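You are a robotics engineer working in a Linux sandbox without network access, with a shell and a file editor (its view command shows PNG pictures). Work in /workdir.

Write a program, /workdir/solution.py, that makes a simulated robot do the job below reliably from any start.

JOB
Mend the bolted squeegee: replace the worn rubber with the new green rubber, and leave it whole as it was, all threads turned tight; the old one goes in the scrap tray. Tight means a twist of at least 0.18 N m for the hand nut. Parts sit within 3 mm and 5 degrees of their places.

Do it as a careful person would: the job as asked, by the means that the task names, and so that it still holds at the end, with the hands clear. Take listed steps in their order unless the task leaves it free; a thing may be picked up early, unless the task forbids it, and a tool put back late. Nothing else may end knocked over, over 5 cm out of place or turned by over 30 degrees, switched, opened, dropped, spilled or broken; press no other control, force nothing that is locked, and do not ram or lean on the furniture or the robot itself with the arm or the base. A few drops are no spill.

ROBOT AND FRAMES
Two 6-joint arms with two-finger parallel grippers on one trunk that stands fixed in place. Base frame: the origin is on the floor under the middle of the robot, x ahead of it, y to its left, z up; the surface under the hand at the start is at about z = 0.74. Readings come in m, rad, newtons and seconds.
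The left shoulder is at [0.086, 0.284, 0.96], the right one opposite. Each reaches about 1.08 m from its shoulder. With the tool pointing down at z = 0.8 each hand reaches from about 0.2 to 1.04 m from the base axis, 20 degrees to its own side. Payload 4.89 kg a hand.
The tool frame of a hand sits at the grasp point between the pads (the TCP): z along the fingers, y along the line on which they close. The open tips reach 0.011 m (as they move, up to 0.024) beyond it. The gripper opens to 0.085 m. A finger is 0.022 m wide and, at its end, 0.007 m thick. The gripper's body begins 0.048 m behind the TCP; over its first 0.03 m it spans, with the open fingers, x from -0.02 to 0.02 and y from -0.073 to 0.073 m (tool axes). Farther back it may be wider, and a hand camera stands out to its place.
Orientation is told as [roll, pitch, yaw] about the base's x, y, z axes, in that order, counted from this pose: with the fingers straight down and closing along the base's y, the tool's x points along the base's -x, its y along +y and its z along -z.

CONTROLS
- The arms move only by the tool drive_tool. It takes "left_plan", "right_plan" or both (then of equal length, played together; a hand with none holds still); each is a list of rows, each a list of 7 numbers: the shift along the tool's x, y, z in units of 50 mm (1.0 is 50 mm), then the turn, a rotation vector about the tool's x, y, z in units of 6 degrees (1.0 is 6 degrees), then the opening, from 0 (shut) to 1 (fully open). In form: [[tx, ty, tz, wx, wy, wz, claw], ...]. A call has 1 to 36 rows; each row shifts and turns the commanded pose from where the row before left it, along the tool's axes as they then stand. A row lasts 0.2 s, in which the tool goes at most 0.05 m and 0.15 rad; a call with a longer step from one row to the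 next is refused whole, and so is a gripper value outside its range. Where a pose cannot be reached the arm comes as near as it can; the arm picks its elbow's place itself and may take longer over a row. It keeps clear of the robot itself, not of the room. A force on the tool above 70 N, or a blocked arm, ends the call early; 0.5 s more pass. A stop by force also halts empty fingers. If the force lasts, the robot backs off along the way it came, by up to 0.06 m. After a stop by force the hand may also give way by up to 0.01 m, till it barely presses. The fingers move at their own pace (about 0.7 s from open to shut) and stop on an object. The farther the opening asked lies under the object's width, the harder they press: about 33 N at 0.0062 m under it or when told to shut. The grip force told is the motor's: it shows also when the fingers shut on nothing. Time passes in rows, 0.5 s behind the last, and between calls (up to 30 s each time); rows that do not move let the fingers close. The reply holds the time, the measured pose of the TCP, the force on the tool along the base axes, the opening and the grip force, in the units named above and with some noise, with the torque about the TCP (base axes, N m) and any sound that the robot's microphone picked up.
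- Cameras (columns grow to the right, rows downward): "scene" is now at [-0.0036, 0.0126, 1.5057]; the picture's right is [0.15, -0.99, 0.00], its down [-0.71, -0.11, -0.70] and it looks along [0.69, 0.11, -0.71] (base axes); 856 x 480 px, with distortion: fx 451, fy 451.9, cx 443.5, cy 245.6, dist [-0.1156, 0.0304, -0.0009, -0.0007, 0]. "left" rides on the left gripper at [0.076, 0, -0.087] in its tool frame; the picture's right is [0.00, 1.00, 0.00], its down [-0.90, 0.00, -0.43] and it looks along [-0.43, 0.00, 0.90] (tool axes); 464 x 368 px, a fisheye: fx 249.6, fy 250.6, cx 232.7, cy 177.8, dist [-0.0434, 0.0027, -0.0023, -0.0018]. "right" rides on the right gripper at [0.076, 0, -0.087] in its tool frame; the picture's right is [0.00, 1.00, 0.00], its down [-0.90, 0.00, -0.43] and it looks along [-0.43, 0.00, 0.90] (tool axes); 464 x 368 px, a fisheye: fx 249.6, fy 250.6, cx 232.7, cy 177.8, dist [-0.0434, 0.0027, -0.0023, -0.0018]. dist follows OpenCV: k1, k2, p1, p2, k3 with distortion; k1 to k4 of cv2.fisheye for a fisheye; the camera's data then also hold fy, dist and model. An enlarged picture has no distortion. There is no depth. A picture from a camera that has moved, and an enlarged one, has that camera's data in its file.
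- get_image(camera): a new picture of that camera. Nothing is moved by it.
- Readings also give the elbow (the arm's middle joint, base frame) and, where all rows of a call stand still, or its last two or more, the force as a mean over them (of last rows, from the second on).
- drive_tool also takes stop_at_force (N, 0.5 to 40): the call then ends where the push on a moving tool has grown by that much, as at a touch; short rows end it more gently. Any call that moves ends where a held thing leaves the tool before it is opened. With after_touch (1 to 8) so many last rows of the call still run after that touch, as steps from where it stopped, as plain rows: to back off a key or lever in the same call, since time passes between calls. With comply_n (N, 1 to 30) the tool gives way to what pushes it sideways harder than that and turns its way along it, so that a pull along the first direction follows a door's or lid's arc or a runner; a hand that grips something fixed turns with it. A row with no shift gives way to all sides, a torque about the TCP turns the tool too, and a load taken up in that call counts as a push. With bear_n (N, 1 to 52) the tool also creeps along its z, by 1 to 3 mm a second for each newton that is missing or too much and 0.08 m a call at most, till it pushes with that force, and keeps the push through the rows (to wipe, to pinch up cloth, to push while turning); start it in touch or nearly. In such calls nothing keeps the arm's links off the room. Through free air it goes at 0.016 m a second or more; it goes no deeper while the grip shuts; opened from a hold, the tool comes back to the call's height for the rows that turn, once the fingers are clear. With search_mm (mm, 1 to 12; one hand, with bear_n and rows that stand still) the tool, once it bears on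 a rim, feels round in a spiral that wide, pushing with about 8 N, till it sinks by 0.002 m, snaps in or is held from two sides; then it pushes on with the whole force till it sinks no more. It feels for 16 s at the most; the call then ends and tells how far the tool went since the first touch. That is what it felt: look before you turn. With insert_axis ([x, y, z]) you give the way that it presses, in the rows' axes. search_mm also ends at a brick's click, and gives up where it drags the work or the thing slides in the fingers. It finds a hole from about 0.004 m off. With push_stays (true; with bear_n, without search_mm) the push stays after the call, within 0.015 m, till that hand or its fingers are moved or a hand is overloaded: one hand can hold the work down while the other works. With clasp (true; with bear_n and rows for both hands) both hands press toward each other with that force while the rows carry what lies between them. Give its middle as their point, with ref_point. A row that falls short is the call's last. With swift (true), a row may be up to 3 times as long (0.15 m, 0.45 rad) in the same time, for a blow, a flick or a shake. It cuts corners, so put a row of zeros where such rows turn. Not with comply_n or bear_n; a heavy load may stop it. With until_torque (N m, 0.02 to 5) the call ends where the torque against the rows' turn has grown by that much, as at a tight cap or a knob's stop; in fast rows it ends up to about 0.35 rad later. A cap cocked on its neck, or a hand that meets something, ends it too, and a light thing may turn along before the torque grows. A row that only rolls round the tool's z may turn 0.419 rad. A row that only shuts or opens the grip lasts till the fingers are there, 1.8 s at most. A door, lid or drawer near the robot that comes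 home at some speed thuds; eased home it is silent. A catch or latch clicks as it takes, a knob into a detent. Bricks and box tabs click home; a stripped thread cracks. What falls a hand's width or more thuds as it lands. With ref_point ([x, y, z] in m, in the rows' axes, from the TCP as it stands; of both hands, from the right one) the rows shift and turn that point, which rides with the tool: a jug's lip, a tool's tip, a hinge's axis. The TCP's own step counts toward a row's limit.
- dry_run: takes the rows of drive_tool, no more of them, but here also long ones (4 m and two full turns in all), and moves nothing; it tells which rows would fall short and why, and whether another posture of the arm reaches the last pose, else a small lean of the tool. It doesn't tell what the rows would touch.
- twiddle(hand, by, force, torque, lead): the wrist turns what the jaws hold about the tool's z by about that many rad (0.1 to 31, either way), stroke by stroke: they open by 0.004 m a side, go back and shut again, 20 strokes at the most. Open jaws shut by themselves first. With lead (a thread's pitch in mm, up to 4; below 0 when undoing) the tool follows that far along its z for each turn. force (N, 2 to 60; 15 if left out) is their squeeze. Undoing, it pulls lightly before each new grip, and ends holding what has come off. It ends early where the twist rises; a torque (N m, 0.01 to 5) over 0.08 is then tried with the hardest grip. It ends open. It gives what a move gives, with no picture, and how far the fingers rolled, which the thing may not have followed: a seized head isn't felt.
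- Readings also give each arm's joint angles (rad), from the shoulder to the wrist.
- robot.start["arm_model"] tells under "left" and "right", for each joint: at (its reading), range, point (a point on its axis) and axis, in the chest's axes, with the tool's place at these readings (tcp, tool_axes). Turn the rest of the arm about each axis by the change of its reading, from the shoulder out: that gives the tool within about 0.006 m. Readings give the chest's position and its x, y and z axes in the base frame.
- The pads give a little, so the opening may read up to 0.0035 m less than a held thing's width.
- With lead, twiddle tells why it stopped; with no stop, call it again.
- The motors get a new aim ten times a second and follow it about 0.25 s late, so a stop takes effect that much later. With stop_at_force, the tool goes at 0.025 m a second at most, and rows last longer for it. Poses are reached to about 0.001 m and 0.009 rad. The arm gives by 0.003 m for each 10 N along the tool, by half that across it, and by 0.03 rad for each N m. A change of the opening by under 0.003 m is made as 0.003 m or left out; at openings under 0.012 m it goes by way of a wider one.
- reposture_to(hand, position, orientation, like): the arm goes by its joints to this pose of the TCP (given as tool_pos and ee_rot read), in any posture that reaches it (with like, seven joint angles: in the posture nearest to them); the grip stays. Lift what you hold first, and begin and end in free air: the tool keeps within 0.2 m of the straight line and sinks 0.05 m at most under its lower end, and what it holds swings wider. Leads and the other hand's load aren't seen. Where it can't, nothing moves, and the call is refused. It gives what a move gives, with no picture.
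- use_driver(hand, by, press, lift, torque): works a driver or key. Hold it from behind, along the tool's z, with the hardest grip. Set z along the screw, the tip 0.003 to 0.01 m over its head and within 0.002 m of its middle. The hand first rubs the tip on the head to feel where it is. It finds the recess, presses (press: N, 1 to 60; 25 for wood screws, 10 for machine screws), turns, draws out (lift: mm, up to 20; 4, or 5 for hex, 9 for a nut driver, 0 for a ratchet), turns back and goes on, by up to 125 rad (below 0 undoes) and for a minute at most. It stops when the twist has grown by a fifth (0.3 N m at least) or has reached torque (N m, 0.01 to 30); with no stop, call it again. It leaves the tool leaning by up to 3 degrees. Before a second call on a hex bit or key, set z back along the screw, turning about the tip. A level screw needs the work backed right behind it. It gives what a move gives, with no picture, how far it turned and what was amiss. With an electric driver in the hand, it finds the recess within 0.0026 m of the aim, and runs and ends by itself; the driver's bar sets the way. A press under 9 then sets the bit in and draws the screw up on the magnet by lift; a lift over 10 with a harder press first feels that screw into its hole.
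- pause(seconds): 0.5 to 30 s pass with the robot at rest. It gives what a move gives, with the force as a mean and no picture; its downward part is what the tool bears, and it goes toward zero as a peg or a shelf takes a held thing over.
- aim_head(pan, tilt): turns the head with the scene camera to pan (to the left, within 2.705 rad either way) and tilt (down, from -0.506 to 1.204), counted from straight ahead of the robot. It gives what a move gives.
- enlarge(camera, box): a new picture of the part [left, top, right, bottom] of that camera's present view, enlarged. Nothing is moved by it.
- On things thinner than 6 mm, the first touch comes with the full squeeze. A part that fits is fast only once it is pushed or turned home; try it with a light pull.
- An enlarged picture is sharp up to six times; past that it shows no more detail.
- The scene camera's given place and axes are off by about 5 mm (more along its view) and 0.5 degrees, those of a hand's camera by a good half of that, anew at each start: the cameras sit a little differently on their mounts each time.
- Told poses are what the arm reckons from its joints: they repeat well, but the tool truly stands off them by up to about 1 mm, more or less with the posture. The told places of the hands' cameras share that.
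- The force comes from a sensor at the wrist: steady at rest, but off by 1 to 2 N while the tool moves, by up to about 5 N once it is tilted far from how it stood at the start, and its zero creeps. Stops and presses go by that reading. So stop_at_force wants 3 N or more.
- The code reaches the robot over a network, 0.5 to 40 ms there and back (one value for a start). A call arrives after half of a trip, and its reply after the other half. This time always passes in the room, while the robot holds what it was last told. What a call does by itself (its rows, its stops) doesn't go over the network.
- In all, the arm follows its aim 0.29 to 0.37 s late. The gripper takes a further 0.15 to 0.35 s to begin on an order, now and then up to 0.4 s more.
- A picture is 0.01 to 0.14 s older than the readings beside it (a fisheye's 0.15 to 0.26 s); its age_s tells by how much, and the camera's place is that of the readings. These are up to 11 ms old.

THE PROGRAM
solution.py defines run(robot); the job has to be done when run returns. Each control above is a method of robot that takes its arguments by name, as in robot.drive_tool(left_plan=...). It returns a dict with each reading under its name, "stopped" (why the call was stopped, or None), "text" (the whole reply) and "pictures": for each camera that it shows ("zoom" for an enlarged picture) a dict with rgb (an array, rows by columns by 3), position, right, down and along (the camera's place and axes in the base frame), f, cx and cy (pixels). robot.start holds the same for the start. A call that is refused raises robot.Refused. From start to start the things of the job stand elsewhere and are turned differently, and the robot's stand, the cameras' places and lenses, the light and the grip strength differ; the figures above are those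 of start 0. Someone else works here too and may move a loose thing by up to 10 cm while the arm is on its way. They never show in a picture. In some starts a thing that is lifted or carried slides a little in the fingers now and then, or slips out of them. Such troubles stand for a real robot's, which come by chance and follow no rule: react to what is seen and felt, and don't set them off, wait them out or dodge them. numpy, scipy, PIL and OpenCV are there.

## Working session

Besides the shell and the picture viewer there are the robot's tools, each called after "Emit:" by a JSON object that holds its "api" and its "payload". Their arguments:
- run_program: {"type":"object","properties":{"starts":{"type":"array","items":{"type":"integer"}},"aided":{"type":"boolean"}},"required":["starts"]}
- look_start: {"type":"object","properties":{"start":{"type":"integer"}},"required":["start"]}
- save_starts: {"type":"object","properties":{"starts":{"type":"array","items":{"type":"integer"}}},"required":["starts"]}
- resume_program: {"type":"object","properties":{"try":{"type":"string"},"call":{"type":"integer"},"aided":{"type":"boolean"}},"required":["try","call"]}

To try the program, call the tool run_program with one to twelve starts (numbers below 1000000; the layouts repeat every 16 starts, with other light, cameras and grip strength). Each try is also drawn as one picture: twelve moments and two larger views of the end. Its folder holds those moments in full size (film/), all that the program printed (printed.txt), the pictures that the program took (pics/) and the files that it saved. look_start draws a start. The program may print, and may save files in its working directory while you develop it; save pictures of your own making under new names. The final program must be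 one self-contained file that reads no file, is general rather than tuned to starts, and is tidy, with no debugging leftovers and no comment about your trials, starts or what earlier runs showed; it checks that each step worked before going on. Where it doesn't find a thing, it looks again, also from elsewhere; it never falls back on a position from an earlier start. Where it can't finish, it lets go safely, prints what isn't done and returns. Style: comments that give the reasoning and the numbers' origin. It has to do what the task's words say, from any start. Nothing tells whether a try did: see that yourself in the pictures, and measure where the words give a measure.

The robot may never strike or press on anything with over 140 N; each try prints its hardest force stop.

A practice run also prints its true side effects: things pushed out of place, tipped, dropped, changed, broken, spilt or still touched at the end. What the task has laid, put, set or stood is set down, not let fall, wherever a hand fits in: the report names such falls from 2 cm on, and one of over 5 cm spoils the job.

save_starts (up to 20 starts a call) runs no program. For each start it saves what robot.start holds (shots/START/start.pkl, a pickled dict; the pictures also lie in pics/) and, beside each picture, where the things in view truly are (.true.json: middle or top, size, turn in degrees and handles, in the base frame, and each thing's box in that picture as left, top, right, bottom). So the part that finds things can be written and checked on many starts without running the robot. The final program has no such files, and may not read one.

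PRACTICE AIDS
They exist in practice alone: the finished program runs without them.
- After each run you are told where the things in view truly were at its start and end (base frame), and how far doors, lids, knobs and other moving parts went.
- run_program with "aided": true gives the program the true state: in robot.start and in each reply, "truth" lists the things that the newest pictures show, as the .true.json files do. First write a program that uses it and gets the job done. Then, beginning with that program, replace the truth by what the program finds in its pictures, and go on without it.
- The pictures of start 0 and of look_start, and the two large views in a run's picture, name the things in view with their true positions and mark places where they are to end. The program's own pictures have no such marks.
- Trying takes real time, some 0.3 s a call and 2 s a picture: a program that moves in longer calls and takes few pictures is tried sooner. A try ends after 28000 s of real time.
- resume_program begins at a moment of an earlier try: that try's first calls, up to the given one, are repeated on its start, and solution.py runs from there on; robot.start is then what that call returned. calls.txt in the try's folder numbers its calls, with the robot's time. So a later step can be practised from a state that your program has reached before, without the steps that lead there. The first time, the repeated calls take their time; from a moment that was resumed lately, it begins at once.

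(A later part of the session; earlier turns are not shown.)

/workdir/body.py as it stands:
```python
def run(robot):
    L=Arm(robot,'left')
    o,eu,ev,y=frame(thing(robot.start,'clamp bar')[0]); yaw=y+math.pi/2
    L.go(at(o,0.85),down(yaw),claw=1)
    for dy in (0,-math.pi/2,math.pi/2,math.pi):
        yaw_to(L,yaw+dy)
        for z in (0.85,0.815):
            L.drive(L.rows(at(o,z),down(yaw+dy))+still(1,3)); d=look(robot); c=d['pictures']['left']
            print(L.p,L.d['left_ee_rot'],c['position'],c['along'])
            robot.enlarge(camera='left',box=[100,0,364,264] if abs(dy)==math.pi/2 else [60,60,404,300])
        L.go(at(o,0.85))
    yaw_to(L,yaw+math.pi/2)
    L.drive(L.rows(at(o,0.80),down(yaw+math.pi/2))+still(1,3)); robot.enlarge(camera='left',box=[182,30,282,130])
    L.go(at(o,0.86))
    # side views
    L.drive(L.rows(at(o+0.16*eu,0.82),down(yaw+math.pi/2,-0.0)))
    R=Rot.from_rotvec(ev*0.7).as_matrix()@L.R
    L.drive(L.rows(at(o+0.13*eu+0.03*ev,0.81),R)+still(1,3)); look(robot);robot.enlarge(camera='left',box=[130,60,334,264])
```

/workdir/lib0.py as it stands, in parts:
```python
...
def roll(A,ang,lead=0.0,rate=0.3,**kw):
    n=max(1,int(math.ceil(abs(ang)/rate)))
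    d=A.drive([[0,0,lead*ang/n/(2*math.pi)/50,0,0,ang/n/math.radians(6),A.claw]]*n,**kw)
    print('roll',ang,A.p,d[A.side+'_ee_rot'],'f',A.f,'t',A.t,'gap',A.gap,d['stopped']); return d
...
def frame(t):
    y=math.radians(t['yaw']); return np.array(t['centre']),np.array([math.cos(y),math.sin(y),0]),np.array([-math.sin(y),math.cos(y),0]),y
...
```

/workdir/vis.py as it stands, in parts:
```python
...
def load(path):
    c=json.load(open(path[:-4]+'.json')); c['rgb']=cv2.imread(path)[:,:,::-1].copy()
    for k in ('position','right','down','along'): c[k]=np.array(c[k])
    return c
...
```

```bash
mkdir -p /workdir/src; cd /workdir/src; cat > a_head.py <<'E'
"""Mend the bolted squeegee.

Nuts off, clamp bar off, worn rubber into the scrap tray, green rubber on, bar on,
nuts on and tight.  The left hand does the work on the squeegee.  The tray lies
beyond its reach, so the right hand takes the worn rubber over from the table.

Every part is found by its colour and then measured by fitting its edges to the
hand camera's picture.  Lengths are in metres, angles in radians, and a pose is a
4 x 4 matrix in the base frame.
"""
import math
from collections import namedtuple

import cv2
import numpy as np
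from numpy.linalg import inv, norm
from scipy.spatial.transform import Rotation

MM = 0.001
UP = np.array([0.0, 0.0, 1.0])


class GiveUp(Exception):
    """The job cannot go on."""


class Lost(Exception):
    """The part is not in the fingers, or not as it should be: it has to be taken anew."""


# ---------------------------------------------------------------------------
# Poses
# ---------------------------------------------------------------------------

def pose_of(position=(0, 0, 0), axes=None):
    pose = np.eye(4)
    pose[:3, 3] = position
    if axes is not None:
        pose[:3, :3] = axes
    return pose


def turn(vector):
    return Rotation.from_rotvec(vector).as_matrix()


def turn_of(axes):
    return Rotation.from_matrix(axes).as_rotvec()


def level(position, yaw):
    return pose_of(position, turn(yaw * UP))


def nudged(pose, step):
    """The pose after a shift (step[:3]) and a turn (step[3:]) in its own axes."""
    return pose @ pose_of(step[:3], turn(step[3:]))


def shifted(pose, shift):
    return pose_of(pose[:3, 3] + shift, pose[:3, :3])


def at_height(pose, z):
    return shifted(pose, (z - pose[2, 3]) * UP)


def carried(pose, points):
    return np.asarray(points) @ pose[:3, :3].T + pose[:3, 3]


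def yaw_of(pose):
    return math.atan2(pose[1, 0], pose[0, 0])


def tilt_of(pose):
    return math.acos(min(1.0, abs(pose[2, 2])))


def wrap(angle):
    return (angle + math.pi) % (2 * math.pi) - math.pi


def unit(vectors):
    return vectors / np.maximum(norm(vectors, axis=-1, keepdims=True), 1e-12)


def ramp(values, low, high):
    return np.clip((values - low) / (high - low), 0, 1).astype(np.float32)


E
cat > b_shapes.py <<'E'
# ---------------------------------------------------------------------------
# Shapes
#
# A part is a list of upright prisms in its own frame: x along its length, y toward
# the squeegee's handle, z up from its underside.  Sizes (mm) were measured in close
# pictures of the parts.
# ---------------------------------------------------------------------------

# points, normals: the outline and its outward normals; sides: which edge a point is on;
# rounding: radius of the top and bottom edges; box: its bounds, to tell what it hides.
Prism = namedtuple("Prism", "points normals sides bottom top rounding colour box")


def block(x, y, z, colour, rounding=0.0):
    points, normals, sides = [], [], []
    spans, margin = (x, y), rounding + 1.5
    for side, (axis, end) in enumerate(((0, 0), (0, 1), (1, 0), (1, 1))):
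        low, high = spans[1 - axis]
        for along in np.linspace(low + margin, high - margin, 60 if axis else 16):
            points.append((along, spans[1][end]) if axis else (spans[0][end], along))
            normals.append(np.eye(2)[axis] * (2 * end - 1))
            sides.append(side)
    return Prism(np.array(points) * MM, np.array(normals), np.array(sides), z[0] * MM, z[1] * MM,
                 rounding * MM, colour, np.array([x, y, z]).T * MM)


def disc(centre, radius, z, colour, lobe=0.0, count=60):
    """A round prism; with lobe, its radius swells and shrinks five times round."""
    angle = np.arange(count) * 2 * math.pi / count
    out = np.column_stack([np.cos(angle), np.sin(angle)])
    points = out * (radius + lobe * np.cos(5 * angle))[:, None]
    tangents = np.roll(points, -1, axis=0) - np.roll(points, 1, axis=0)
    box = [[centre[0] - radius - lobe, centre[1] - radius - lobe, z[0]],
           [centre[0] + radius + lobe, centre[1] + radius + lobe, z[1]]]
    return Prism((points + centre) * MM, unit(tangents[:, ::-1] * [1, -1]), np.arange(count) * 4 // count,
                 z[0] * MM, z[1] * MM, 0.0, colour, np.array(box) * MM)


def hole(centre, radius, z):
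    """The upper rim of a hole."""
    rim = disc(centre, radius, (z, z), "hole", count=24)
    return rim._replace(normals=-rim.normals, box=None)


STUDS = (-75.0, 0.0, 75.0)
STUD_TOP = 36 * MM
LENGTH = (-110, 110)
HANDLE = [block(LENGTH, (36, 74), (0, 30), "blue", rounding=5), block(LENGTH, (-17, 36), (0, 7), "grey")]
BAR = [block(LENGTH, (-12, 12), (0, 10), "grey")] + [hole((x, 0), 3.6, 10) for x in STUDS]
GREEN = [block(LENGTH, (-25, 25), (0, 8), "green")] + [hole((x, 11), 3.6, 8) for x in STUDS]
WORN = [block(LENGTH, (-25, 25), (0, 8), "brown")] + [hole((x, 11), 3.6, 8) for x in STUDS]
NUT = [disc((0, 0), 11.85, (0.5, 15.5), "dark", lobe=1.15)]
TRAY = [block((-135, 135), (-55, 55), (0, 30), "red")]


def finger_reach(gap):
    """How far the tips reach beyond the TCP: they swing on links 57 mm long."""
    return -0.0328 + math.sqrt(0.057 ** 2 - (gap / 2 - 0.006) ** 2)


def gripper_boxes(gap):
    """Boxes in the tool frame that cover the fingers, their links and the body."""
    half, tip = gap / 2, finger_reach(gap)
    boxes = [np.array([[-0.035, -0.045, -0.15], [0.035, 0.045, -0.07]]),
             np.array([[-0.02, -0.075, -0.09], [0.02, 0.075, -0.048]])]
    for sign in (1, -1):
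        boxes.append(np.sort([[-0.011, sign * half, tip - 0.04], [0.011, sign * (half + 0.014), tip]], axis=0))
        boxes.append(np.sort([[-0.02, sign * min(half, 0.012), -0.06], [0.02, sign * (half + 0.035), tip - 0.035]], axis=0))
    return boxes


E
cat > c_vision.py <<'E'
# ---------------------------------------------------------------------------
# Seeing
# ---------------------------------------------------------------------------

def behind(box, eye, points, grow):
    """Which of the points the box, grown by so much, hides from the eye (slab test)."""
    rays = points - eye
    rays = np.where(np.abs(rays) < 1e-9, 1e-9, rays)
    low, high = (box[0] - grow - eye) / rays, (box[1] + grow - eye) / rays
    enter, leave = np.minimum(low, high).max(axis=1), np.maximum(low, high).min(axis=1)
    return (enter < leave) & (enter < 1) & (leave > 0)


def sample(image, pixels):
    pixels = pixels.astype(np.float32)
    return cv2.remap(image, pixels[..., 0], pixels[..., 1], cv2.INTER_LINEAR, borderMode=cv2.BORDER_REPLICATE)


class View:
    """One picture with its camera, and maps of how much each pixel looks like each colour."""

    def __init__(self, picture, mount_error=None):
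        self.lens = picture
        self.told = pose_of(picture["position"], np.array([picture[k] for k in ("right", "down", "along")]).T)
        self.told[:3, :3] = turn(turn_of(self.told[:3, :3]))
        self.pose = self.told if mount_error is None else self.told @ mount_error
        self.tool = None   # pose of the hand that carries the camera
        self.screens = []  # (pose, box) of things that may stand in the way
        self.rgb = cv2.GaussianBlur(picture["rgb"].astype(np.float32), (0, 0), 0.6)

        # Log colour ratios, counted from those of the wooden top, do not change with light,
        # shadow or colour cast.  As (red/green, blue/green) they are about: handle (-0.5, 0.8),
        # new rubber (-1.0, -0.2), tray (0.9, 0.2), steel and nuts (-0.2, 0.3), old rubber (0.1, -0.1).
        log = np.log(self.rgb + 6)
        a, b, light = log[..., 0] - log[..., 1], log[..., 2] - log[..., 1], log[..., 1]
        wood = (a > 0) & (a < 0.3) & (b > -0.5) & (b < -0.18) & (light > 3.5)
        if wood.any():
            a, b, light = a - np.median(a[wood]), b - np.median(b[wood]), light - np.median(light[wood])
        blue, green = ramp(b, 0.4, 0.7), ramp(-a - 2 * b, 0.15, 0.55)
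        grey = ramp(b - a, 0.12, 0.36) * (1 - blue) * (1 - green)
        self.maps = {"blue": blue, "green": green, "red": ramp(a, 0.3, 0.7), "grey": grey,
                     "dark": grey * ramp(-light, 0.05, 0.4), "brown": ramp(a - b, 0.06, 0.17),
                     "wood": 1 - ramp(np.hypot(a, b), 0.08, 0.16)}
        # A fisheye's picture is black outside its circle.
        lit = cv2.morphologyEx((picture["rgb"].max(axis=2) > 3).astype(np.uint8), cv2.MORPH_CLOSE, np.ones((5, 5)))
        self.lit = cv2.erode(lit, np.ones((7, 7)), borderValue=0).astype(np.float32)

    def project(self, points, pose=None):
        local = carried(inv(self.pose if pose is None else pose), points)
        depth = np.maximum(local[..., 2], 1e-4)
        x, y = local[..., 0] / depth, local[..., 1] / depth
        lens, r2 = self.lens, np.minimum(x * x + y * y, 1e4) + 1e-12
        k = lens.get("dist")
        if lens.get("model") == "fisheye":
            t = np.arctan(np.sqrt(r2))
            scale = t * (1 + k[0] * t ** 2 + k[1] * t ** 4 + k[2] * t ** 6 + k[3] * t ** 8) / np.sqrt(r2)
            x, y = x * scale, y * scale
        elif k is not None:
            scale = 1 + k[0] * r2 + k[1] * r2 ** 2 + k[4] * r2 ** 3
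            x, y = (x * scale + 2 * k[2] * x * y + k[3] * (r2 + 2 * x * x),
                    y * scale + k[2] * (r2 + 2 * y * y) + 2 * k[3] * x * y)
        pixels = np.stack([lens["cx"] + lens["f"] * x, lens["cy"] + lens.get("fy", lens["f"]) * y], axis=-1)
        return np.clip(pixels, -1e4, 1e4)

    def shows(self, points):
        """Which of the points lie in the picture with nothing known in front of them."""
        seen = sample(self.lit, self.project(points)[:, None])[:, 0] > 0.5 if len(points) < 30000 else \
            np.concatenate([self.shows(part) for part in np.array_split(points, 2)])
        for pose, box in self.screens:
            into = inv(pose)
            seen &= ~behind(box, carried(into, self.pose[:3, 3]), carried(into, points), 1.5 * MM)
        return seen

    def plan(self, colour, centre, span, cell):
        """A colour map laid flat on the level through centre: (values, what is seen, places)."""
        steps = np.arange(-round(span / cell), round(span / cell) + 1) * cell
        places = np.stack([*np.meshgrid(steps, steps), np.zeros((len(steps),) * 2)], axis=-1) + centre
        seen = self.shows(places.reshape(-1, 3)).reshape(places.shape[:2]).astype(np.float32)
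        return sample(self.maps[colour], self.project(places)) * seen, seen, places


def find(view, prism, near, span):
    """Rough places of a prism near a point of its underside's level: [(score, pose)], best first.

    A box of its size is slid and turned over the flat colour map.  The score is the
    share of the box in that colour, less what spills over into a 10 mm rim round it."""
    size, middle = prism.box[1] - prism.box[0], prism.box.mean(axis=0)
    small = size[0] < 0.05
    cell = 1.5 * MM if small else 3 * MM
    height = middle[2] if small else prism.top - prism.rounding
    values, seen, places = view.plan(prism.colour, near + height * UP, span + size[0] / 2, cell)
    inner = [int(s / cell) // 2 * 2 + 1 for s in size[:2] * (0.8 if small else 1)]
    outer = [int((s + 0.02) / cell) // 2 * 2 + 1 for s in size[:2]]
    shape, centre = values.shape, (len(values) - 1) / 2
    best, best_yaw = np.full(shape, -1.0), np.zeros(shape)
    for degrees in ([0] if small else range(0, 180, 3)):
        spin = cv2.getRotationMatrix2D((centre, centre), degrees, 1)
        colour, known = cv2.warpAffine(values, spin, shape), cv2.warpAffine(seen, spin, shape)
        inside = cv2.blur(colour, inner)
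        rim = (cv2.blur(colour, outer) * np.prod(outer) - inside * np.prod(inner)) / (np.prod(outer) - np.prod(inner))
        score = inside - 0.5 * (cv2.blur(known, inner) - inside) - rim
        score = cv2.warpAffine(score, spin, shape, flags=cv2.WARP_INVERSE_MAP | cv2.INTER_LINEAR)
        best_yaw[score > best] = math.radians(degrees)
        best = np.maximum(best, score)
    best[norm(places[..., :2] - near[:2], axis=-1) > span] = -1
    found = []
    while len(found) < 5 and best.max() > 0.2:
        peak = np.unravel_index(best.argmax(), shape)
        found.append((best[peak], level(places[peak] - height * UP, best_yaw[peak]) @ pose_of(-middle * [1, 1, 0])))
        best[norm(places - places[peak], axis=-1) < size[0] * (0.8 if small else 0.25)] = -1
    return found


def edges(view, shape, pose, outline_only):
    """The edges of a part that the view shows: (points in its frame, pixels, outward
    normals in the picture, number of the edge each point is on)."""
    eye = carried(inv(pose), view.pose[:3, 3])
    points, along, outward, names = [], [], [], []
    for index, prism in enumerate(shape[:1] if outline_only else shape):
        flat = np.column_stack([prism.points, np.zeros(len(prism.points))])
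        normal = np.column_stack([prism.normals, np.zeros(len(flat))])
        tangent, r = np.cross(UP, normal), prism.rounding
        # A wall that faces the eye is outlined by its foot, any other by its top.
        facing = np.sum(normal * (eye - flat), axis=1) > 0
        rings = [(np.where(facing, prism.bottom + r, prism.top - r), np.ones(len(flat), bool))]
        if not outline_only and r == 0 and prism.top > prism.bottom:
            rings.append((np.full(len(flat), prism.top), facing))
        for ring, (heights, keep) in enumerate(rings):
            core = flat - r * normal + heights[:, None] * UP
            out = unit(np.cross(tangent, eye - core))
            points.append((core + r * out)[keep])
            along.append(tangent[keep])
            outward.append(out[keep])
            names.append((index * 8 + ring * 4 + prism.sides)[keep])
    points, along, outward, names = map(np.concatenate, (points, along, outward, names))
    seen = view.shows(carried(pose, points))
    for index, prism in enumerate(shape):
        if prism.box is not None:
            seen &= (names // 8 == index) | ~behind(prism.box, eye, points, -max(0.3 * MM, 0.3 * prism.rounding))
    points, along, outward, names = points[seen], along[seen], outward[seen], names[seen]
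    pixels = view.project(carried(pose, points))
    normals = unit(view.project(carried(pose, points + 0.1 * MM * along)) - pixels)[:, ::-1] * [1, -1]
    away = view.project(carried(pose, points + 0.1 * MM * outward)) - pixels
    return points, pixels, normals * np.sign(np.sum(normals * away, axis=1))[:, None], names


def edge_offsets(view, pixels, normals, reach, colour=None):
    """How far along its normal each edge point is really seen (px), and how clearly (0 to 1).

    With a colour it is where that colour ends; without, the sharpest change of any kind."""
    half = 5 if colour else 1  # half-pixel steps on either side that are compared
    steps = np.arange(-round(2 * reach) - half, round(2 * reach) + half + 1) * 0.5
    line = sample(view.maps[colour] if colour else view.rgb, pixels[:, None] + steps[:, None] * normals[:, None])
    count, offsets = len(steps) - 2 * half, steps[half:-half]
    change = sum(line[:, i:i + count] - line[:, 2 * half - i:2 * half - i + count] for i in range(half)) / half
    # Grain is 2 to 4 grey levels a pixel, so a change of 20 levels is a sure edge.
    change = change / 0.6 if colour else norm(change, axis=-1) / 20
    before, here, after = change[:, :-2], change[:, 1:-1], change[:, 2:]
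    peaks = np.where((here >= before) & (here > after), here, 0)
    pick = (peaks * np.exp(-0.5 * (offsets[1:-1] / (0.8 * reach)) ** 2)).argmax(axis=1)
    rows = np.arange(len(pixels))
    before, here, after = before[rows, pick], here[rows, pick], after[rows, pick]
    between = 0.25 * (before - after) / np.minimum(before - 2 * here + after, -1e-6)
    return offsets[1:-1][pick] + np.clip(between, -0.25, 0.25), ramp(peaks[rows, pick], 0.25, 1)


# pose: where the part is; spread: how uncertain that is, in its own axes; share: how much of
# the outline in view was found where it should be; mount: the correction of the camera's pose.
Fit = namedtuple("Fit", "pose spread share mount")


def fit(views, shape, guess, freedom, reach=12.0, mount_freedom=np.zeros(6)):
    """Move a part from a guess, by about its freedom at most, till its edges lie on the pictures'.

    The colour's outline, which cannot be mistaken, is matched first, from reach pixels
    away.  Then all edges are matched to the brightness, which is sharper."""
    scale = np.concatenate([freedom, mount_freedom])
    free = np.flatnonzero(scale)
    state, normal_matrix, share = np.zeros(12), np.eye(len(free)), 0.0
    cameras = [view.pose for view in views]
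    stages = [(reach, True), (reach * 0.6, True), (max(4.0, reach * 0.3), True), (3.0, True), (2.5, False), (2.0, False)]
    for distance, by_colour in stages:
        matches, found, total = [], 0.0, 0
        for view, camera in zip(views, cameras):
            view.pose = nudged(camera, state[6:])
            points, pixels, normals, names = edges(view, shape, nudged(guess, state[:6]), by_colour)
            if len(points):
                offsets, clear = edge_offsets(view, pixels, normals, distance, shape[0].colour if by_colour else None)
                # Points on one edge share their errors: a whole edge is worth about 8 of them.
                weights = clear * np.minimum(1, 8 / np.bincount(names)[names])
                matches.append((view, camera, points, pixels + offsets[:, None] * normals, normals, weights))
                found, total = found + np.sum((clear > 0.3) & (np.abs(offsets) < 1.5)), total + len(points)
            view.pose = camera
        if total < 12:
            return Fit(guess, np.array(freedom), 0.0, np.eye(4))
        if by_colour:
            share = found / total

        def misses(trial):
            pose = nudged(guess, trial[:6])
            return np.concatenate([np.sum((v.project(carried(pose, p), nudged(c, trial[6:])) - seen) * n, axis=1)
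                                   for v, c, p, seen, n, _ in matches])

        miss = misses(state)
        slopes = np.column_stack([(misses(state + 1e-3 * scale[i] * np.eye(12)[i]) - miss) / 1e-3 for i in free])
        weights, step = np.concatenate([m[5] for m in matches]), np.zeros(len(free))
        # Cauchy weights of shrinking width; a good point is off by about half a pixel.
        for width in np.geomspace(distance, max(0.5, distance / 8), 6):
            weight = weights / (1 + ((miss + slopes @ step) / width) ** 2) / 0.5 ** 2
            normal_matrix = slopes.T @ (slopes * weight[:, None]) + np.eye(len(free))
            step = -np.linalg.solve(normal_matrix, slopes.T @ (weight * miss) + state[free] / scale[free])
        state[free] += step * scale[free]
    spread = np.zeros(12)
    spread[free] = np.sqrt(np.diag(inv(normal_matrix))) * scale[free]
    return Fit(nudged(guess, state[:6]), spread[:6], share, nudged(np.eye(4), state[6:]))


E
cd /workdir; cat > dev.py <<'E'
import json,cv2,numpy as np,glob,os
_src=''.join(open('/workdir/src/'+f).read() for f in sorted(os.listdir('/workdir/src')) if f.endswith('.py'))
exec(compile(_src,'solution','exec'))
np.set_printoptions(precision=2,suppress=True,linewidth=200)
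def loadpic(path):
    c=json.load(open(path[:-4]+'.json')); c['rgb']=cv2.imread(path)[:,:,::-1].copy(); return c
_al=unit(np.array([-0.4306,0,0.9025])); MOUNT=pose_of([0.0763,0,-0.0867],np.array([[0,1,0],np.cross(_al,[0,1,0]),_al]).T)
def handview(path,gap,C=None):
    v=View(loadpic(path),C); v.tool=v.told@inv(MOUNT); v.screens=[(v.tool,b) for b in gripper_boxes(gap)]; return v
def placed(shape,shift):
    s=np.array(shift)*MM
    return [p._replace(points=p.points+s[:2],bottom=p.bottom+s[2],top=p.top+s[2],box=None if p.box is None else p.box+s) for p in shape]
def overlay(v,items,k=3,crop=None):
    im=cv2.resize(v.lens['rgb'][:,:,::-1],None,fx=k,fy=k,interpolation=cv2.INTER_CUBIC)
    for shape,pose in items:
        p,px,n,names=edges(v,shape,pose,False)
        for q in px: cv2.circle(im,(int(round((q[0]+.5)*k*16-8)),int(round((q[1]+.5)*k*16-8))),16,(0,255,255),-1,cv2.LINE_AA,4)
    return im
E
cat > t1.py <<'E'
from dev import *
import time
for run in ('014_start0','014_start5'):
    fs=sorted(glob.glob(f'runs/{run}/pics/0[0-3][0-9]_left.png'))[1:]
    vs=[handview(f,0.085) for f in fs]
    t=time.time(); c=find(vs[0],HANDLE[0],np.array([*vs[0].tool[:2,3],0.74]),0.15); print('find',time.time()-t,[(round(float(s),2),p[:3,3]*1000,math.degrees(yaw_of(p))) for s,p in c])
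    g=c[0][1]
    if g[0,1]<0: g=g@pose_of([0,0.11,0],turn(math.pi*UP))
    t=time.time(); F=fit(vs,HANDLE[:1],g,np.array([.01,.01,0,0,0,.1]),20,np.array([.004]*3+[.008]*3)); print('fit',time.time()-t,F.pose[:3,3]*1000,math.degrees(yaw_of(F.pose)),F.spread*1000,F.share,F.mount[:3,3]*1000,np.degrees(turn_of(F.mount[:3,:3])))
    vs=[handview(f,0.085,F.mount) for f in fs]
    if run=='014_start0':
        sh=HANDLE+placed(BAR[:1],(0,0,15))+placed(WORN[:1],(0,-11,7))+placed(NUT,(75,0,25))+placed(NUT,(0,0,25))+placed(NUT,(-75,0,25))
        ims=[overlay(vs[i],[(sh,F.pose)],2) for i in (1,3,4,7)]
        cv2.imwrite('tmp/m.png',np.vstack([np.hstack(ims[:2]),np.hstack(ims[2:])]))
E
python t1.py
```

```text
find 0.14733052253723145 [(0.52, array([784.77,  43.58, 740.  ]), 45.00000000000001), (0.28, array([745.77,   4.58, 740.  ]), 45.00000000000001), (0.24, array([823.77,  82.58, 740.  ]), 45.00000000000001)]
fit 0.13876724243164062 [709.91 115.68 740.  ] -134.3630066066243 [0.09 0.08 0.   0.   0.   7.97] 0.5060096153846154 [-0.25  2.48 -8.89] [ 0.09 -0.14 -0.06]
find 0.17686843872070312 [(0.56, array([745.92, 152.62, 740.  ]), 45.00000000000001), (0.29, array([704.83, 111.63, 740.  ]), 42.0), (0.26, array([787.92, 191.62, 740.  ]), 45.00000000000001)]
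fit 0.1672203540802002 [676.93 222.45 740.  ] -136.23412819871913 [0.09 0.07 0.   0.   0.   7.96] 0.5073170731707317 [-0.5   4.97 -6.77] [-0.49 -0.11 -0.08]
```

View /workdir/tmp/m.png

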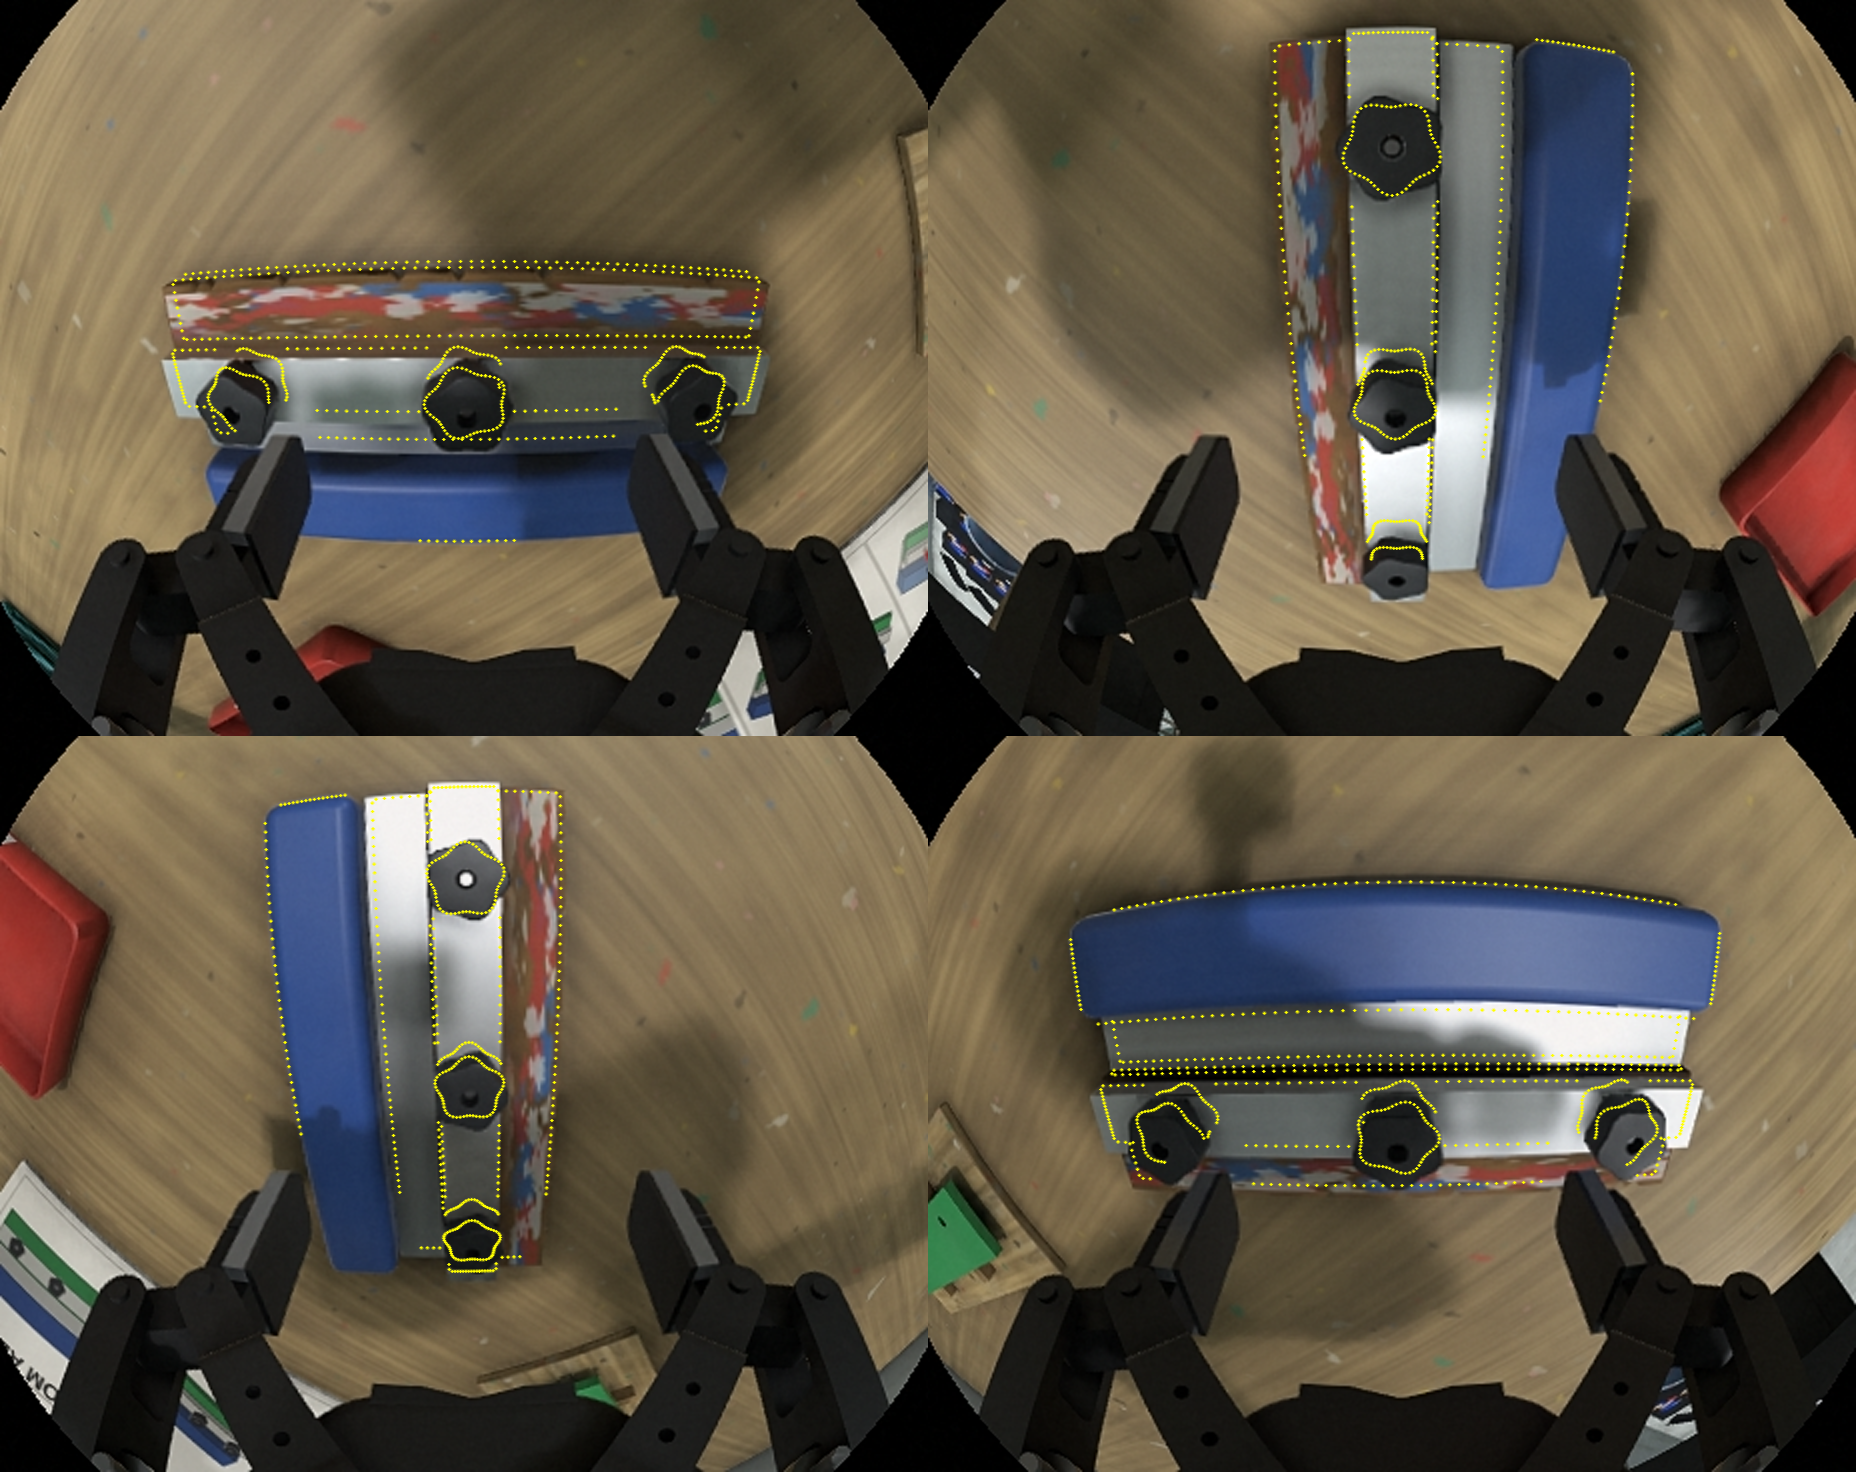

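```bash
cd /workdir; cat > t2.py <<'E'
from dev import *
from scipy.optimize import minimize
data={}
for run,g in (('014_start0',level([.70991,.11568,.74],math.radians(-134.36))),('014_start5',level([.67693,.22245,.74],math.radians(-136.23)))):
    fs=sorted(glob.glob(f'runs/{run}/pics/0[0-3][0-9]_left.png'))[1:]
    data[run]=(fs,g)
def nutsat(): 
    out=[]
    for x in STUDS:
        n=NUT[0]; R=turn(-math.pi/2*UP)[:2,:2]
        out+=placed([n._replace(points=n.points@R.T,normals=n.normals@R.T)],(x,0,25))
    return out
def model(d):
    v0,v1,top,r,p1,zb=d
    return [block(LENGTH,(v0,v1),(zb,top),'blue',rounding=r),block(LENGTH,(-17,p1),(0,7),'grey')]
rest=placed(BAR[:1],(0,0,15))+placed(WORN[:1],(0,-11,7))+nutsat()
d=[37,74,22,4,36,0]
cal={}
for run,(fs,g) in data.items():
    vs=[handview(f,0.085) for f in fs]
    F=fit(vs,model(d)[:1],g,np.array([.01,.01,0,0,0,.1]),20,np.array([.004]*3+[.008]*3))
    print(run,F.pose[:3,3]*1000,math.degrees(yaw_of(F.pose)),F.share,F.mount[:3,3]*1000,np.degrees(turn_of(F.mount[:3,:3])))
    vs=[handview(f,0.085,F.mount) for f in fs]
    # now from the bar alone
    sh=[p for p in rest]; 
    F2=fit(vs,sh+[model(d)[1]],F.pose,np.array([.002,.002,0,0,0,.01]),4,np.array([.004]*3+[.008]*3))
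    C=F.mount@F2.mount
    print(' rest',F2.pose[:3,3]*1000,math.degrees(yaw_of(F2.pose)),F2.share,C[:3,3]*1000,np.degrees(turn_of(C[:3,:3])))
    cal[run]=([handview(f,0.085,C) for f in fs],F2.pose)
def report(d,runs=cal):
  sh=model(d)+rest
  for run in runs:
    vs,P=cal[run]
    for i,v in enumerate(vs):
        p,px,n,names=edges(v,sh,P,False); off,cl=edge_offsets(v,px,n,4.0)
        dist=norm(carried(P,p)-v.pose[:3,3],axis=1)
        print(run[-1],i,' '.join(f"{k//8}.{k%8}:{np.median((off*dist/250*1000)[(names==k)&(cl>.3)]):+.2f}" for k in np.unique(names) if k<32 and ((names==k)&(cl>.3)).sum()>4))
report(d)
import pickle; pickle.dump({r:([v.pose@inv(v.told) for v in cal[r][0]],cal[r][1],inv(cal[r][0][0].told)@cal[r][0][0].pose) for r in cal},open('tmp/cal.pkl','wb'))
E
python t2.py
```

```text
014_start0 [710.11 115.2  740.  ] -134.11136485772045 0.47754137115839246 [-1.17 -0.91 -2.55] [-0.01  0.05  0.05]
 rest [709.9  115.65 740.  ] -134.37679838319437 0.6027397260273972 [-0.93 -1.1  -1.55] [0.06 0.04 0.03]
014_start5 [677.24 222.29 740.  ] -136.36348257177266 0.5088547815820543 [-1.22  1.65 -0.34] [-0.54  0.04  0.01]
 rest [677.02 222.22 740.  ] -136.25696450737027 0.5798816568047337 [-0.    2.2   0.61] [-0.32 -0.27 -0.02]
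0 0 0.3:-0.63 1.0:-0.59 1.1:-0.61 1.3:+0.76 2.0:-0.48 2.1:-0.04 2.2:-2.68 2.3:-0.56 2.6:+0.60 3.0:-0.91 3.1:-0.43 3.2:+0.12 3.6:-1.97
0 1 0.3:-0.09 1.3:+1.05 2.0:-0.21 2.1:-0.12 2.2:+0.14 2.3:-0.21 2.6:+0.32 3.0:-0.43 3.1:-0.38 3.2:-0.16 3.6:+0.48
0 2 0.0:+0.03 0.2:-0.95 0.3:-0.48 1.0:-0.17 1.3:+1.21 2.0:-0.25 2.1:-0.64 2.2:-0.03 2.3:-0.06 3.0:-0.59 3.1:-1.26 3.2:-2.40 3.3:-1.30
0 3 0.0:-0.17 0.2:-0.88 0.3:-0.49 1.0:-0.32 1.3:+1.04 2.0:-0.27 2.1:-1.40 2.2:+0.18 2.3:-0.24 3.0:-0.12 3.2:-0.10 3.3:-1.29
0 4 0.1:-0.28 0.2:-0.92 0.3:-0.37 1.0:-0.23 1.1:-0.33 1.3:+1.24 2.0:-0.32 2.1:+0.19 2.2:+0.02 2.3:-0.05 3.0:-0.48 3.1:-0.01 3.2:-2.65 3.3:-1.32
0 5 0.1:-0.34 0.2:-1.01 0.3:-0.41 1.1:-0.42 1.3:+1.21 2.0:-1.75 2.1:+0.21 2.2:+0.05 2.3:-0.19 3.1:-0.33 3.2:-0.20 3.3:-1.22
0 6 0.0:-0.20 0.1:-0.27 0.2:-1.70 0.3:+0.36 1.0:-0.79 1.1:-0.43 2.0:-0.38 2.1:-0.03 2.2:-0.09 2.3:+0.23 2.7:+0.35 3.0:-0.28 3.1:-0.77 3.2:-2.51 3.3:-0.03 3.7:+2.57
0 7 0.0:-0.63 0.1:-0.37 0.2:-1.68 0.3:+0.28 1.0:-0.40 1.1:-0.66 2.0:-0.26 2.1:-0.30 2.2:-0.34 2.3:+0.29 2.7:+0.10 3.0:-0.09 3.1:-1.09 3.2:-2.31 3.3:+0.05 3.7:-1.57
5 0 0.3:-0.64 1.0:-0.55 1.1:-0.22 1.3:+0.78 2.0:-0.32 2.1:+0.02 2.2:-0.22 2.3:-0.37 2.6:+0.40 3.1:-0.55 3.2:+0.25 3.6:-2.16
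5 1 0.3:-0.39 1.3:+0.87 2.0:-0.31 2.1:-0.29 2.2:+0.40 2.3:-0.37 2.6:+0.35 3.0:-0.71 3.1:-0.69 3.2:+0.32 3.6:+0.32
5 2 0.0:-0.33 0.2:-0.76 0.3:-0.62 1.0:-0.51 1.1:-0.25 1.3:+1.09 2.0:-0.01 2.1:-0.28 2.2:+0.31 2.3:-0.23 3.0:-0.49 3.1:-0.86 3.2:-2.48 3.3:-1.28
5 3 0.0:-0.29 0.2:-1.14 0.3:-0.53 1.0:-0.23 1.3:+1.31 2.0:-0.06 2.2:-0.06 2.3:+0.01 3.0:-0.41 3.2:-0.14 3.3:-1.01
5 4 0.1:-0.23 0.2:-0.95 0.3:-0.55 1.0:-1.28 1.1:-0.56 1.3:+1.27 2.1:+0.21 2.2:+0.05 2.3:-0.18 3.1:-0.25 3.2:-2.60 3.3:-1.36
5 5 0.1:-0.38 0.2:-1.06 0.3:-0.48 1.1:-0.41 1.3:+1.27 2.1:-0.03 2.2:+0.06 2.3:-0.09 3.1:-0.75 3.2:-0.21 3.3:-0.02
5 6 0.0:-0.13 0.1:-0.63 0.2:-1.76 0.3:-0.29 1.0:-0.40 1.1:-0.78 2.0:-0.04 2.1:-0.29 2.2:-0.30 2.3:+0.33 2.7:+0.68 3.0:+0.14 3.1:-1.03 3.2:-2.58 3.3:+0.00 3.7:+2.30
5 7 0.0:-0.30 0.1:-0.17 0.2:-1.61 0.3:-0.26 1.0:-0.72 1.1:-0.18 2.0:-0.37 2.1:+0.21 2.2:-0.08 2.3:+0.12 2.7:+0.21 3.0:-0.64 3.1:-0.74 3.2:-2.10 3.3:-0.17 3.7:-1.68
```

```bash
cd /workdir; cat > t3.py <<'E'
from dev import *
from scipy.optimize import least_squares
import pickle
cal=pickle.load(open('tmp/cal.pkl','rb'))
V={r:[handview(f,0.085) for f in sorted(glob.glob(f'runs/{r}/pics/0[0-3][0-9]_left.png'))[1:]] for r in cal}
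def nutsat(rad,lobe,zt):
    out=[]
    for x in STUDS:
        n=disc((0,0),rad,(0.5,zt),'dark',lobe=lobe); R=turn(-math.pi/2*UP)[:2,:2]
        out+=placed([n._replace(points=n.points@R.T,normals=n.normals@R.T)],(x,0,25))
    return out
def model(d):
    v0,v1,top,r,p1,hl,pl,rad,lobe,zt=d
    return [block((-hl,hl),(v0,v1),(0,top),'blue',rounding=r),block((-pl,pl),(-17,p1),(0,7),'grey')]+placed(BAR[:1],(0,0,15))+placed(WORN[:1],(0,-11,7))+nutsat(rad,lobe,zt)
def res(x,keys=None,verbose=False):
    sh=model(x[:10]); out={}
    for j,r in enumerate(cal):
        y=x[10+9*j:19+9*j]; P=nudged(cal[r][1],np.array([y[0]*MM,y[1]*MM,0,0,0,y[2]*.01])); C=nudged(cal[r][2],np.r_[y[3:6]*MM,y[6:9]*.008])
        if verbose: print(r,P[:3,3]*1000,math.degrees(yaw_of(P)),C[:3,3]*1000,np.degrees(turn_of(C[:3,:3])))
        for i,v in enumerate(V[r]):
            v.pose=v.told@C
            p,px,n,names=edges(v,sh,P,False); off,cl=edge_offsets(v,px,n,2.5)
            txt=[]
            for k in np.unique(names):
                m=(names==k)&(cl>.3)
                if m.sum()>4 and k//8!=3 and not (k//8>=4 and k%8>=4): 
                    o=np.sort(off[m]); out[r,i,k]=o[len(o)//5:len(o)-len(o)//5].mean(); txt.append(f'{k//8}.{k%8}:{out[r,i,k]:+.1f}')
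            if verbose: print(r[-1],i,' '.join(txt))
    return out
x=np.r_[38,74,21.5,5,37.2,110,110,11.85,1.15,15.5,np.zeros(18)]
for it in range(5):
    r0=res(x); keys=list(r0); r=np.array([r0[k] for k in keys]); J=[]
    for i in range(len(x)):
        e=np.eye(len(x))[i]*0.15; a=res(x+e); b=res(x-e)
        J.append([(a[k]-b[k])/0.3 if k in a and k in b else 0 for k in keys])
    J=np.clip(np.array(J).T,-4,4); s=np.zeros(len(x))
    for _ in range(5):
        w=1/(1+((r+J@s)/0.4)**2); H=J.T@(J*w[:,None])+0.02*np.eye(len(x)); s=-np.linalg.solve(H,J.T@(w*r))
    x=x+s; print(it,x[:10],np.sqrt(np.mean(r**2)),np.median(abs(r)))
print(np.sqrt(np.diag(inv(H)))[:10]*0.3)
res(x,verbose=True)
E
time python t3.py | cut -c1-230
```

```text
0 [ 38.1   73.82  21.31   3.92  37.23 109.74 109.45  12.12   1.6   16.02] 0.6754639230057538 0.46227653526390594
1 [ 38.31  73.72  21.12   3.27  37.3  109.74 109.52  12.28   1.79  15.99] 0.4565983817520991 0.2420443552546203
2 [ 38.29  73.61  21.34   3.25  37.27 109.6  109.44  12.28   2.08  16.05] 0.41815006317944325 0.23109753024175592
3 [ 38.29  73.55  21.31   3.15  37.26 109.57 109.45  12.16   2.11  16.15] 0.372270998548343 0.21753708355956608
4 [ 38.35  73.57  21.05   2.79  37.25 109.64 109.5   12.08   2.15  16.3 ] 0.3579539499336829 0.20981917530298233
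[0.11 0.12 0.33 0.48 0.08 0.11 0.07 0.03 0.03 0.07]
014_start0 [709.96 115.61 740.  ] -134.56033275037683 [-0.8  -1.54 -1.71] [-0.14 -0.01  0.19]
0 0 0.3:+0.2 1.0:+0.2 1.1:+0.1 1.3:-0.1 2.0:-0.4 2.1:+0.1 2.2:+0.3 2.3:-0.5 2.6:+0.5 4.0:-0.8 4.1:-0.5 4.2:-0.2 4.3:-0.4 5.0:-0.2 5.1:-0.1 5.2:+0.1 5.3:-0.3 6.0:-0.1 6.1:+0.1 6.2:+0.1 6.3:-0.5
0 1 0.3:+0.8 1.3:+0.3 2.0:-0.1 2.1:-0.0 2.2:-0.2 2.3:-0.1 2.6:+0.3 4.0:-1.0 4.2:-0.4 4.3:-0.3 5.0:-0.7 5.1:+0.4 5.2:+0.7 5.3:-0.2 6.0:-0.3 6.1:+0.4 6.2:-0.3 6.3:-0.2
0 2 0.0:+0.2 0.2:+0.3 0.3:-0.1 1.0:+0.1 1.3:-0.0 2.0:-0.5 2.1:-0.1 2.2:+0.1 2.3:-0.2 4.0:+0.3 4.1:+0.7 4.2:+0.9 4.3:+0.1 5.0:-0.5 5.1:+0.4 5.2:+0.2 5.3:-0.1 6.0:-0.2 6.1:+0.1 6.2:-0.5 6.3:-0.4
0 3 0.0:+0.2 0.2:+0.4 0.3:-0.2 1.0:-0.0 1.3:-0.3 2.0:-0.6 2.2:+0.5 2.3:-0.6 4.0:-0.4 4.1:+0.4 4.2:+0.3 4.3:-0.1 5.0:+0.1 5.1:+0.0 5.2:-0.0 5.3:+0.1 6.0:-0.1 6.1:-0.1 6.2:+0.2 6.3:+0.1
0 4 0.1:-0.3 0.2:+0.3 0.3:-0.0 1.1:-0.2 1.3:+0.0 2.0:+0.2 2.1:+0.0 2.2:+0.1 2.3:-0.2 4.0:+0.0 4.1:-0.5 4.2:+0.5 4.3:-0.2 5.0:-0.4 5.1:+0.0 5.2:+0.8 5.3:+0.1 6.0:-0.3 6.1:+0.5 6.2:+0.6 6.3:-0.1
0 5 0.1:-0.3 0.2:+0.1 0.3:-0.1 1.1:-0.2 1.3:-0.1 2.1:+0.2 2.2:+0.2 2.3:-0.3 4.0:-0.2 4.1:-0.8 4.2:+0.3 4.3:-0.1 5.0:+0.2 5.1:-0.1 5.2:+0.4 5.3:-0.2 6.0:+0.1 6.1:+0.7 6.2:+0.5 6.3:-0.0
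0 6 0.0:+0.1 0.1:+0.2 0.2:-0.2 0.3:+0.1 1.0:-0.3 1.1:+0.1 2.0:-0.3 2.1:+0.1 2.2:+0.2 2.3:+0.0 2.7:+0.1 4.0:+0.2 4.1:-0.5 4.2:+0.2 4.3:-0.1 5.0:-0.1 5.1:+0.5 5.2:+0.4 5.3:-0.3 6.0:+0.1 6.1:+0.5 6.2:-0.3 6.3:+0.0
0 7 0.0:-0.4 0.1:-0.0 0.2:-0.4 0.3:+0.7 1.0:+0.1 1.1:-0.3 2.0:-0.2 2.1:-0.2 2.2:-0.1 2.3:+0.1 2.7:-0.1 4.1:-0.4 4.2:+0.4 4.3:-0.0 5.0:-0.3 5.1:+0.7 5.2:+1.0 5.3:-0.3 6.0:+0.0 6.1:+0.1 6.2:-0.2 6.3:-0.8
014_start5 [677.01 222.16 740.  ] -136.0302347982501 [-0.7   2.38  0.38] [-0.34 -0.07 -0.12]
5 0 0.3:-0.1 1.0:+0.2 1.1:+0.1 1.3:-0.1 2.0:+0.1 2.1:+0.1 2.2:+0.1 2.3:-0.2 2.6:+0.3 4.0:-0.9 4.1:-0.6 4.2:+0.2 4.3:-0.1 5.0:-0.4 5.1:+0.2 5.2:+0.1 5.3:-0.4 6.0:-0.2 6.1:-0.0 6.2:-0.0 6.3:-0.4
5 1 0.3:+0.4 1.3:+0.1 2.0:-0.0 2.1:-0.2 2.2:+0.1 2.3:-0.3 2.6:+0.3 4.0:-0.8 4.1:-0.6 4.2:+0.1 4.3:-0.1 5.0:-0.8 5.1:+0.1 5.2:-0.2 5.3:-0.9 6.0:-0.4 6.1:-0.3 6.2:+0.2 6.3:-0.4
5 2 0.0:-0.1 0.2:+0.4 0.3:-0.1 1.0:-0.1 1.1:+0.3 1.3:-0.1 2.0:-0.0 2.1:+0.0 2.2:+0.5 2.3:-0.3 4.0:-0.2 4.1:+0.7 4.2:+0.4 4.3:-0.1 5.0:+0.4 5.1:+0.2 5.2:+0.1 5.3:-0.2 6.0:+0.2 6.1:+0.2 6.2:-0.3 6.3:-0.1
5 3 0.0:-0.1 0.2:-0.1 0.3:-0.0 1.0:+0.3 1.3:+0.1 2.0:-0.1 2.2:+0.1 2.3:-0.2 4.0:-0.4 4.1:+0.2 4.2:+0.2 4.3:+0.0 5.0:-0.1 5.1:-0.0 5.2:+0.1 5.3:-0.1 6.0:+0.2 6.2:+0.3 6.3:+0.0
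5 4 0.1:+0.0 0.2:+0.2 0.3:-0.2 1.1:-0.1 1.3:+0.1 2.1:+0.1 2.2:+0.1 2.3:-0.2 4.0:+0.5 4.1:-0.2 4.2:-0.0 4.3:-0.6 5.0:-0.2 5.1:+0.3 5.2:+0.8 5.3:-0.2 6.0:-0.0 6.1:+0.6 6.2:+0.5 6.3:+0.2
5 5 0.1:-0.3 0.2:-0.1 0.3:-0.0 1.1:-0.1 1.3:+0.2 2.1:-0.2 2.2:-0.0 2.3:-0.0 4.0:+0.1 4.1:-0.5 4.3:+0.1 5.0:-0.2 5.1:-0.1 5.2:+0.5 5.3:-0.3 6.0:-0.0 6.1:+0.6 6.2:+0.3 6.3:+0.1
5 6 0.0:+0.3 0.1:-0.0 0.2:-0.3 0.3:+0.0 1.0:+0.1 1.1:-0.1 2.0:+0.1 2.1:+0.0 2.2:+0.1 2.3:+0.3 2.7:+0.5 4.0:+0.6 4.1:-0.4 4.2:+0.6 4.3:+0.1 5.0:-0.2 5.1:+0.2 5.2:+0.4 5.3:-0.1 6.0:+0.0 6.1:-0.0 6.2:-0.5 6.3:+0.0
5 7 0.0:+0.1 0.1:+0.6 0.2:-0.1 0.3:+0.0 1.0:-0.1 1.1:+0.4 2.0:-0.2 2.1:+0.5 2.2:+0.3 2.3:-0.2 2.7:-0.2 4.1:-0.3 4.2:+0.2 4.3:-0.3 5.0:+0.0 5.1:+0.9 5.2:+0.6 5.3:-0.3 6.0:+0.9 6.1:+1.1 6.2:-0.5
real	0m34.453s
user	0m34.311s
sys	0m0.263s
```

```bash
cd /workdir; cat > t4.py <<'E'
from dev import *
for run,f,C,P in (('014_start0','041',pose_of(np.array([-.8,-1.54,-1.71])*MM,turn(np.radians([-.14,-.01,.19]))),level([.70996,.11561,.74],math.radians(-134.56))),('014_start5','040',pose_of(np.array([-.7,2.38,.38])*MM,turn(np.radians([-.34,-.07,-.12]))),level([.67701,.22216,.74],math.radians(-136.03)))):
    v=View(loadpic(f'runs/{run}/pics/{f}_zoom.png'),C)
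    e=carried(inv(P),v.pose[:3,3]); print('eye',e*1000)
    cx=np.sign(e[0])*0.075
    th=np.radians(np.arange(0,360,4)); rr=np.arange(9,15,0.05)*MM
    pts=np.stack([cx+rr*np.cos(th)[:,None],rr*np.sin(th)[:,None],np.full((len(th),len(rr)),0.040)],-1)
    L=sample(v.rgb,v.project(carried(P,pts))); g=norm(L[:,4:]-L[:,:-4],axis=-1); r=rr[2:-2][g.argmax(1)]*1000
    A=np.column_stack([np.ones_like(th)]+[f(k*th) for k in (1,5,10,15) for f in (np.cos,np.sin)])
    w=np.ones(len(r))
    for _ in range(10):
        c=np.linalg.lstsq(A*w[:,None],r*w,rcond=None)[0]; w=1/(1+((r-A@c)/0.15)**2)
    print(c, np.median(abs(r-A@c)))
    # stud top
    rr=np.arange(1,2.5,0.02)*MM
    pts=np.stack([cx+rr*np.cos(th)[:,None],rr*np.sin(th)[:,None],np.full((len(th),len(rr)),0.036)],-1)
    L=sample(v.rgb,v.project(carried(P,pts))); g=norm(L[:,4:]-L[:,:-4],axis=-1); r=rr[2:-2][g.argmax(1)]*1000
    print('stud',np.linalg.lstsq(A[:,:3],r,rcond=None)[0])
E
python t4.py
```

```text
eye [ 78.55   0.03 147.47]
[12.79 -0.14 -0.57  0.01 -1.01 -0.01  0.03 -0.01  0.  ] 0.09189637142930263
stud [ 1.95 -0.12 -0.53]
eye [ 74.03   1.61 147.18]
[12.81  0.05 -0.49 -0.   -1.01 -0.01 -0.01  0.   -0.  ] 0.06892467107091793
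stud [ 1.98  0.03 -0.49]
```

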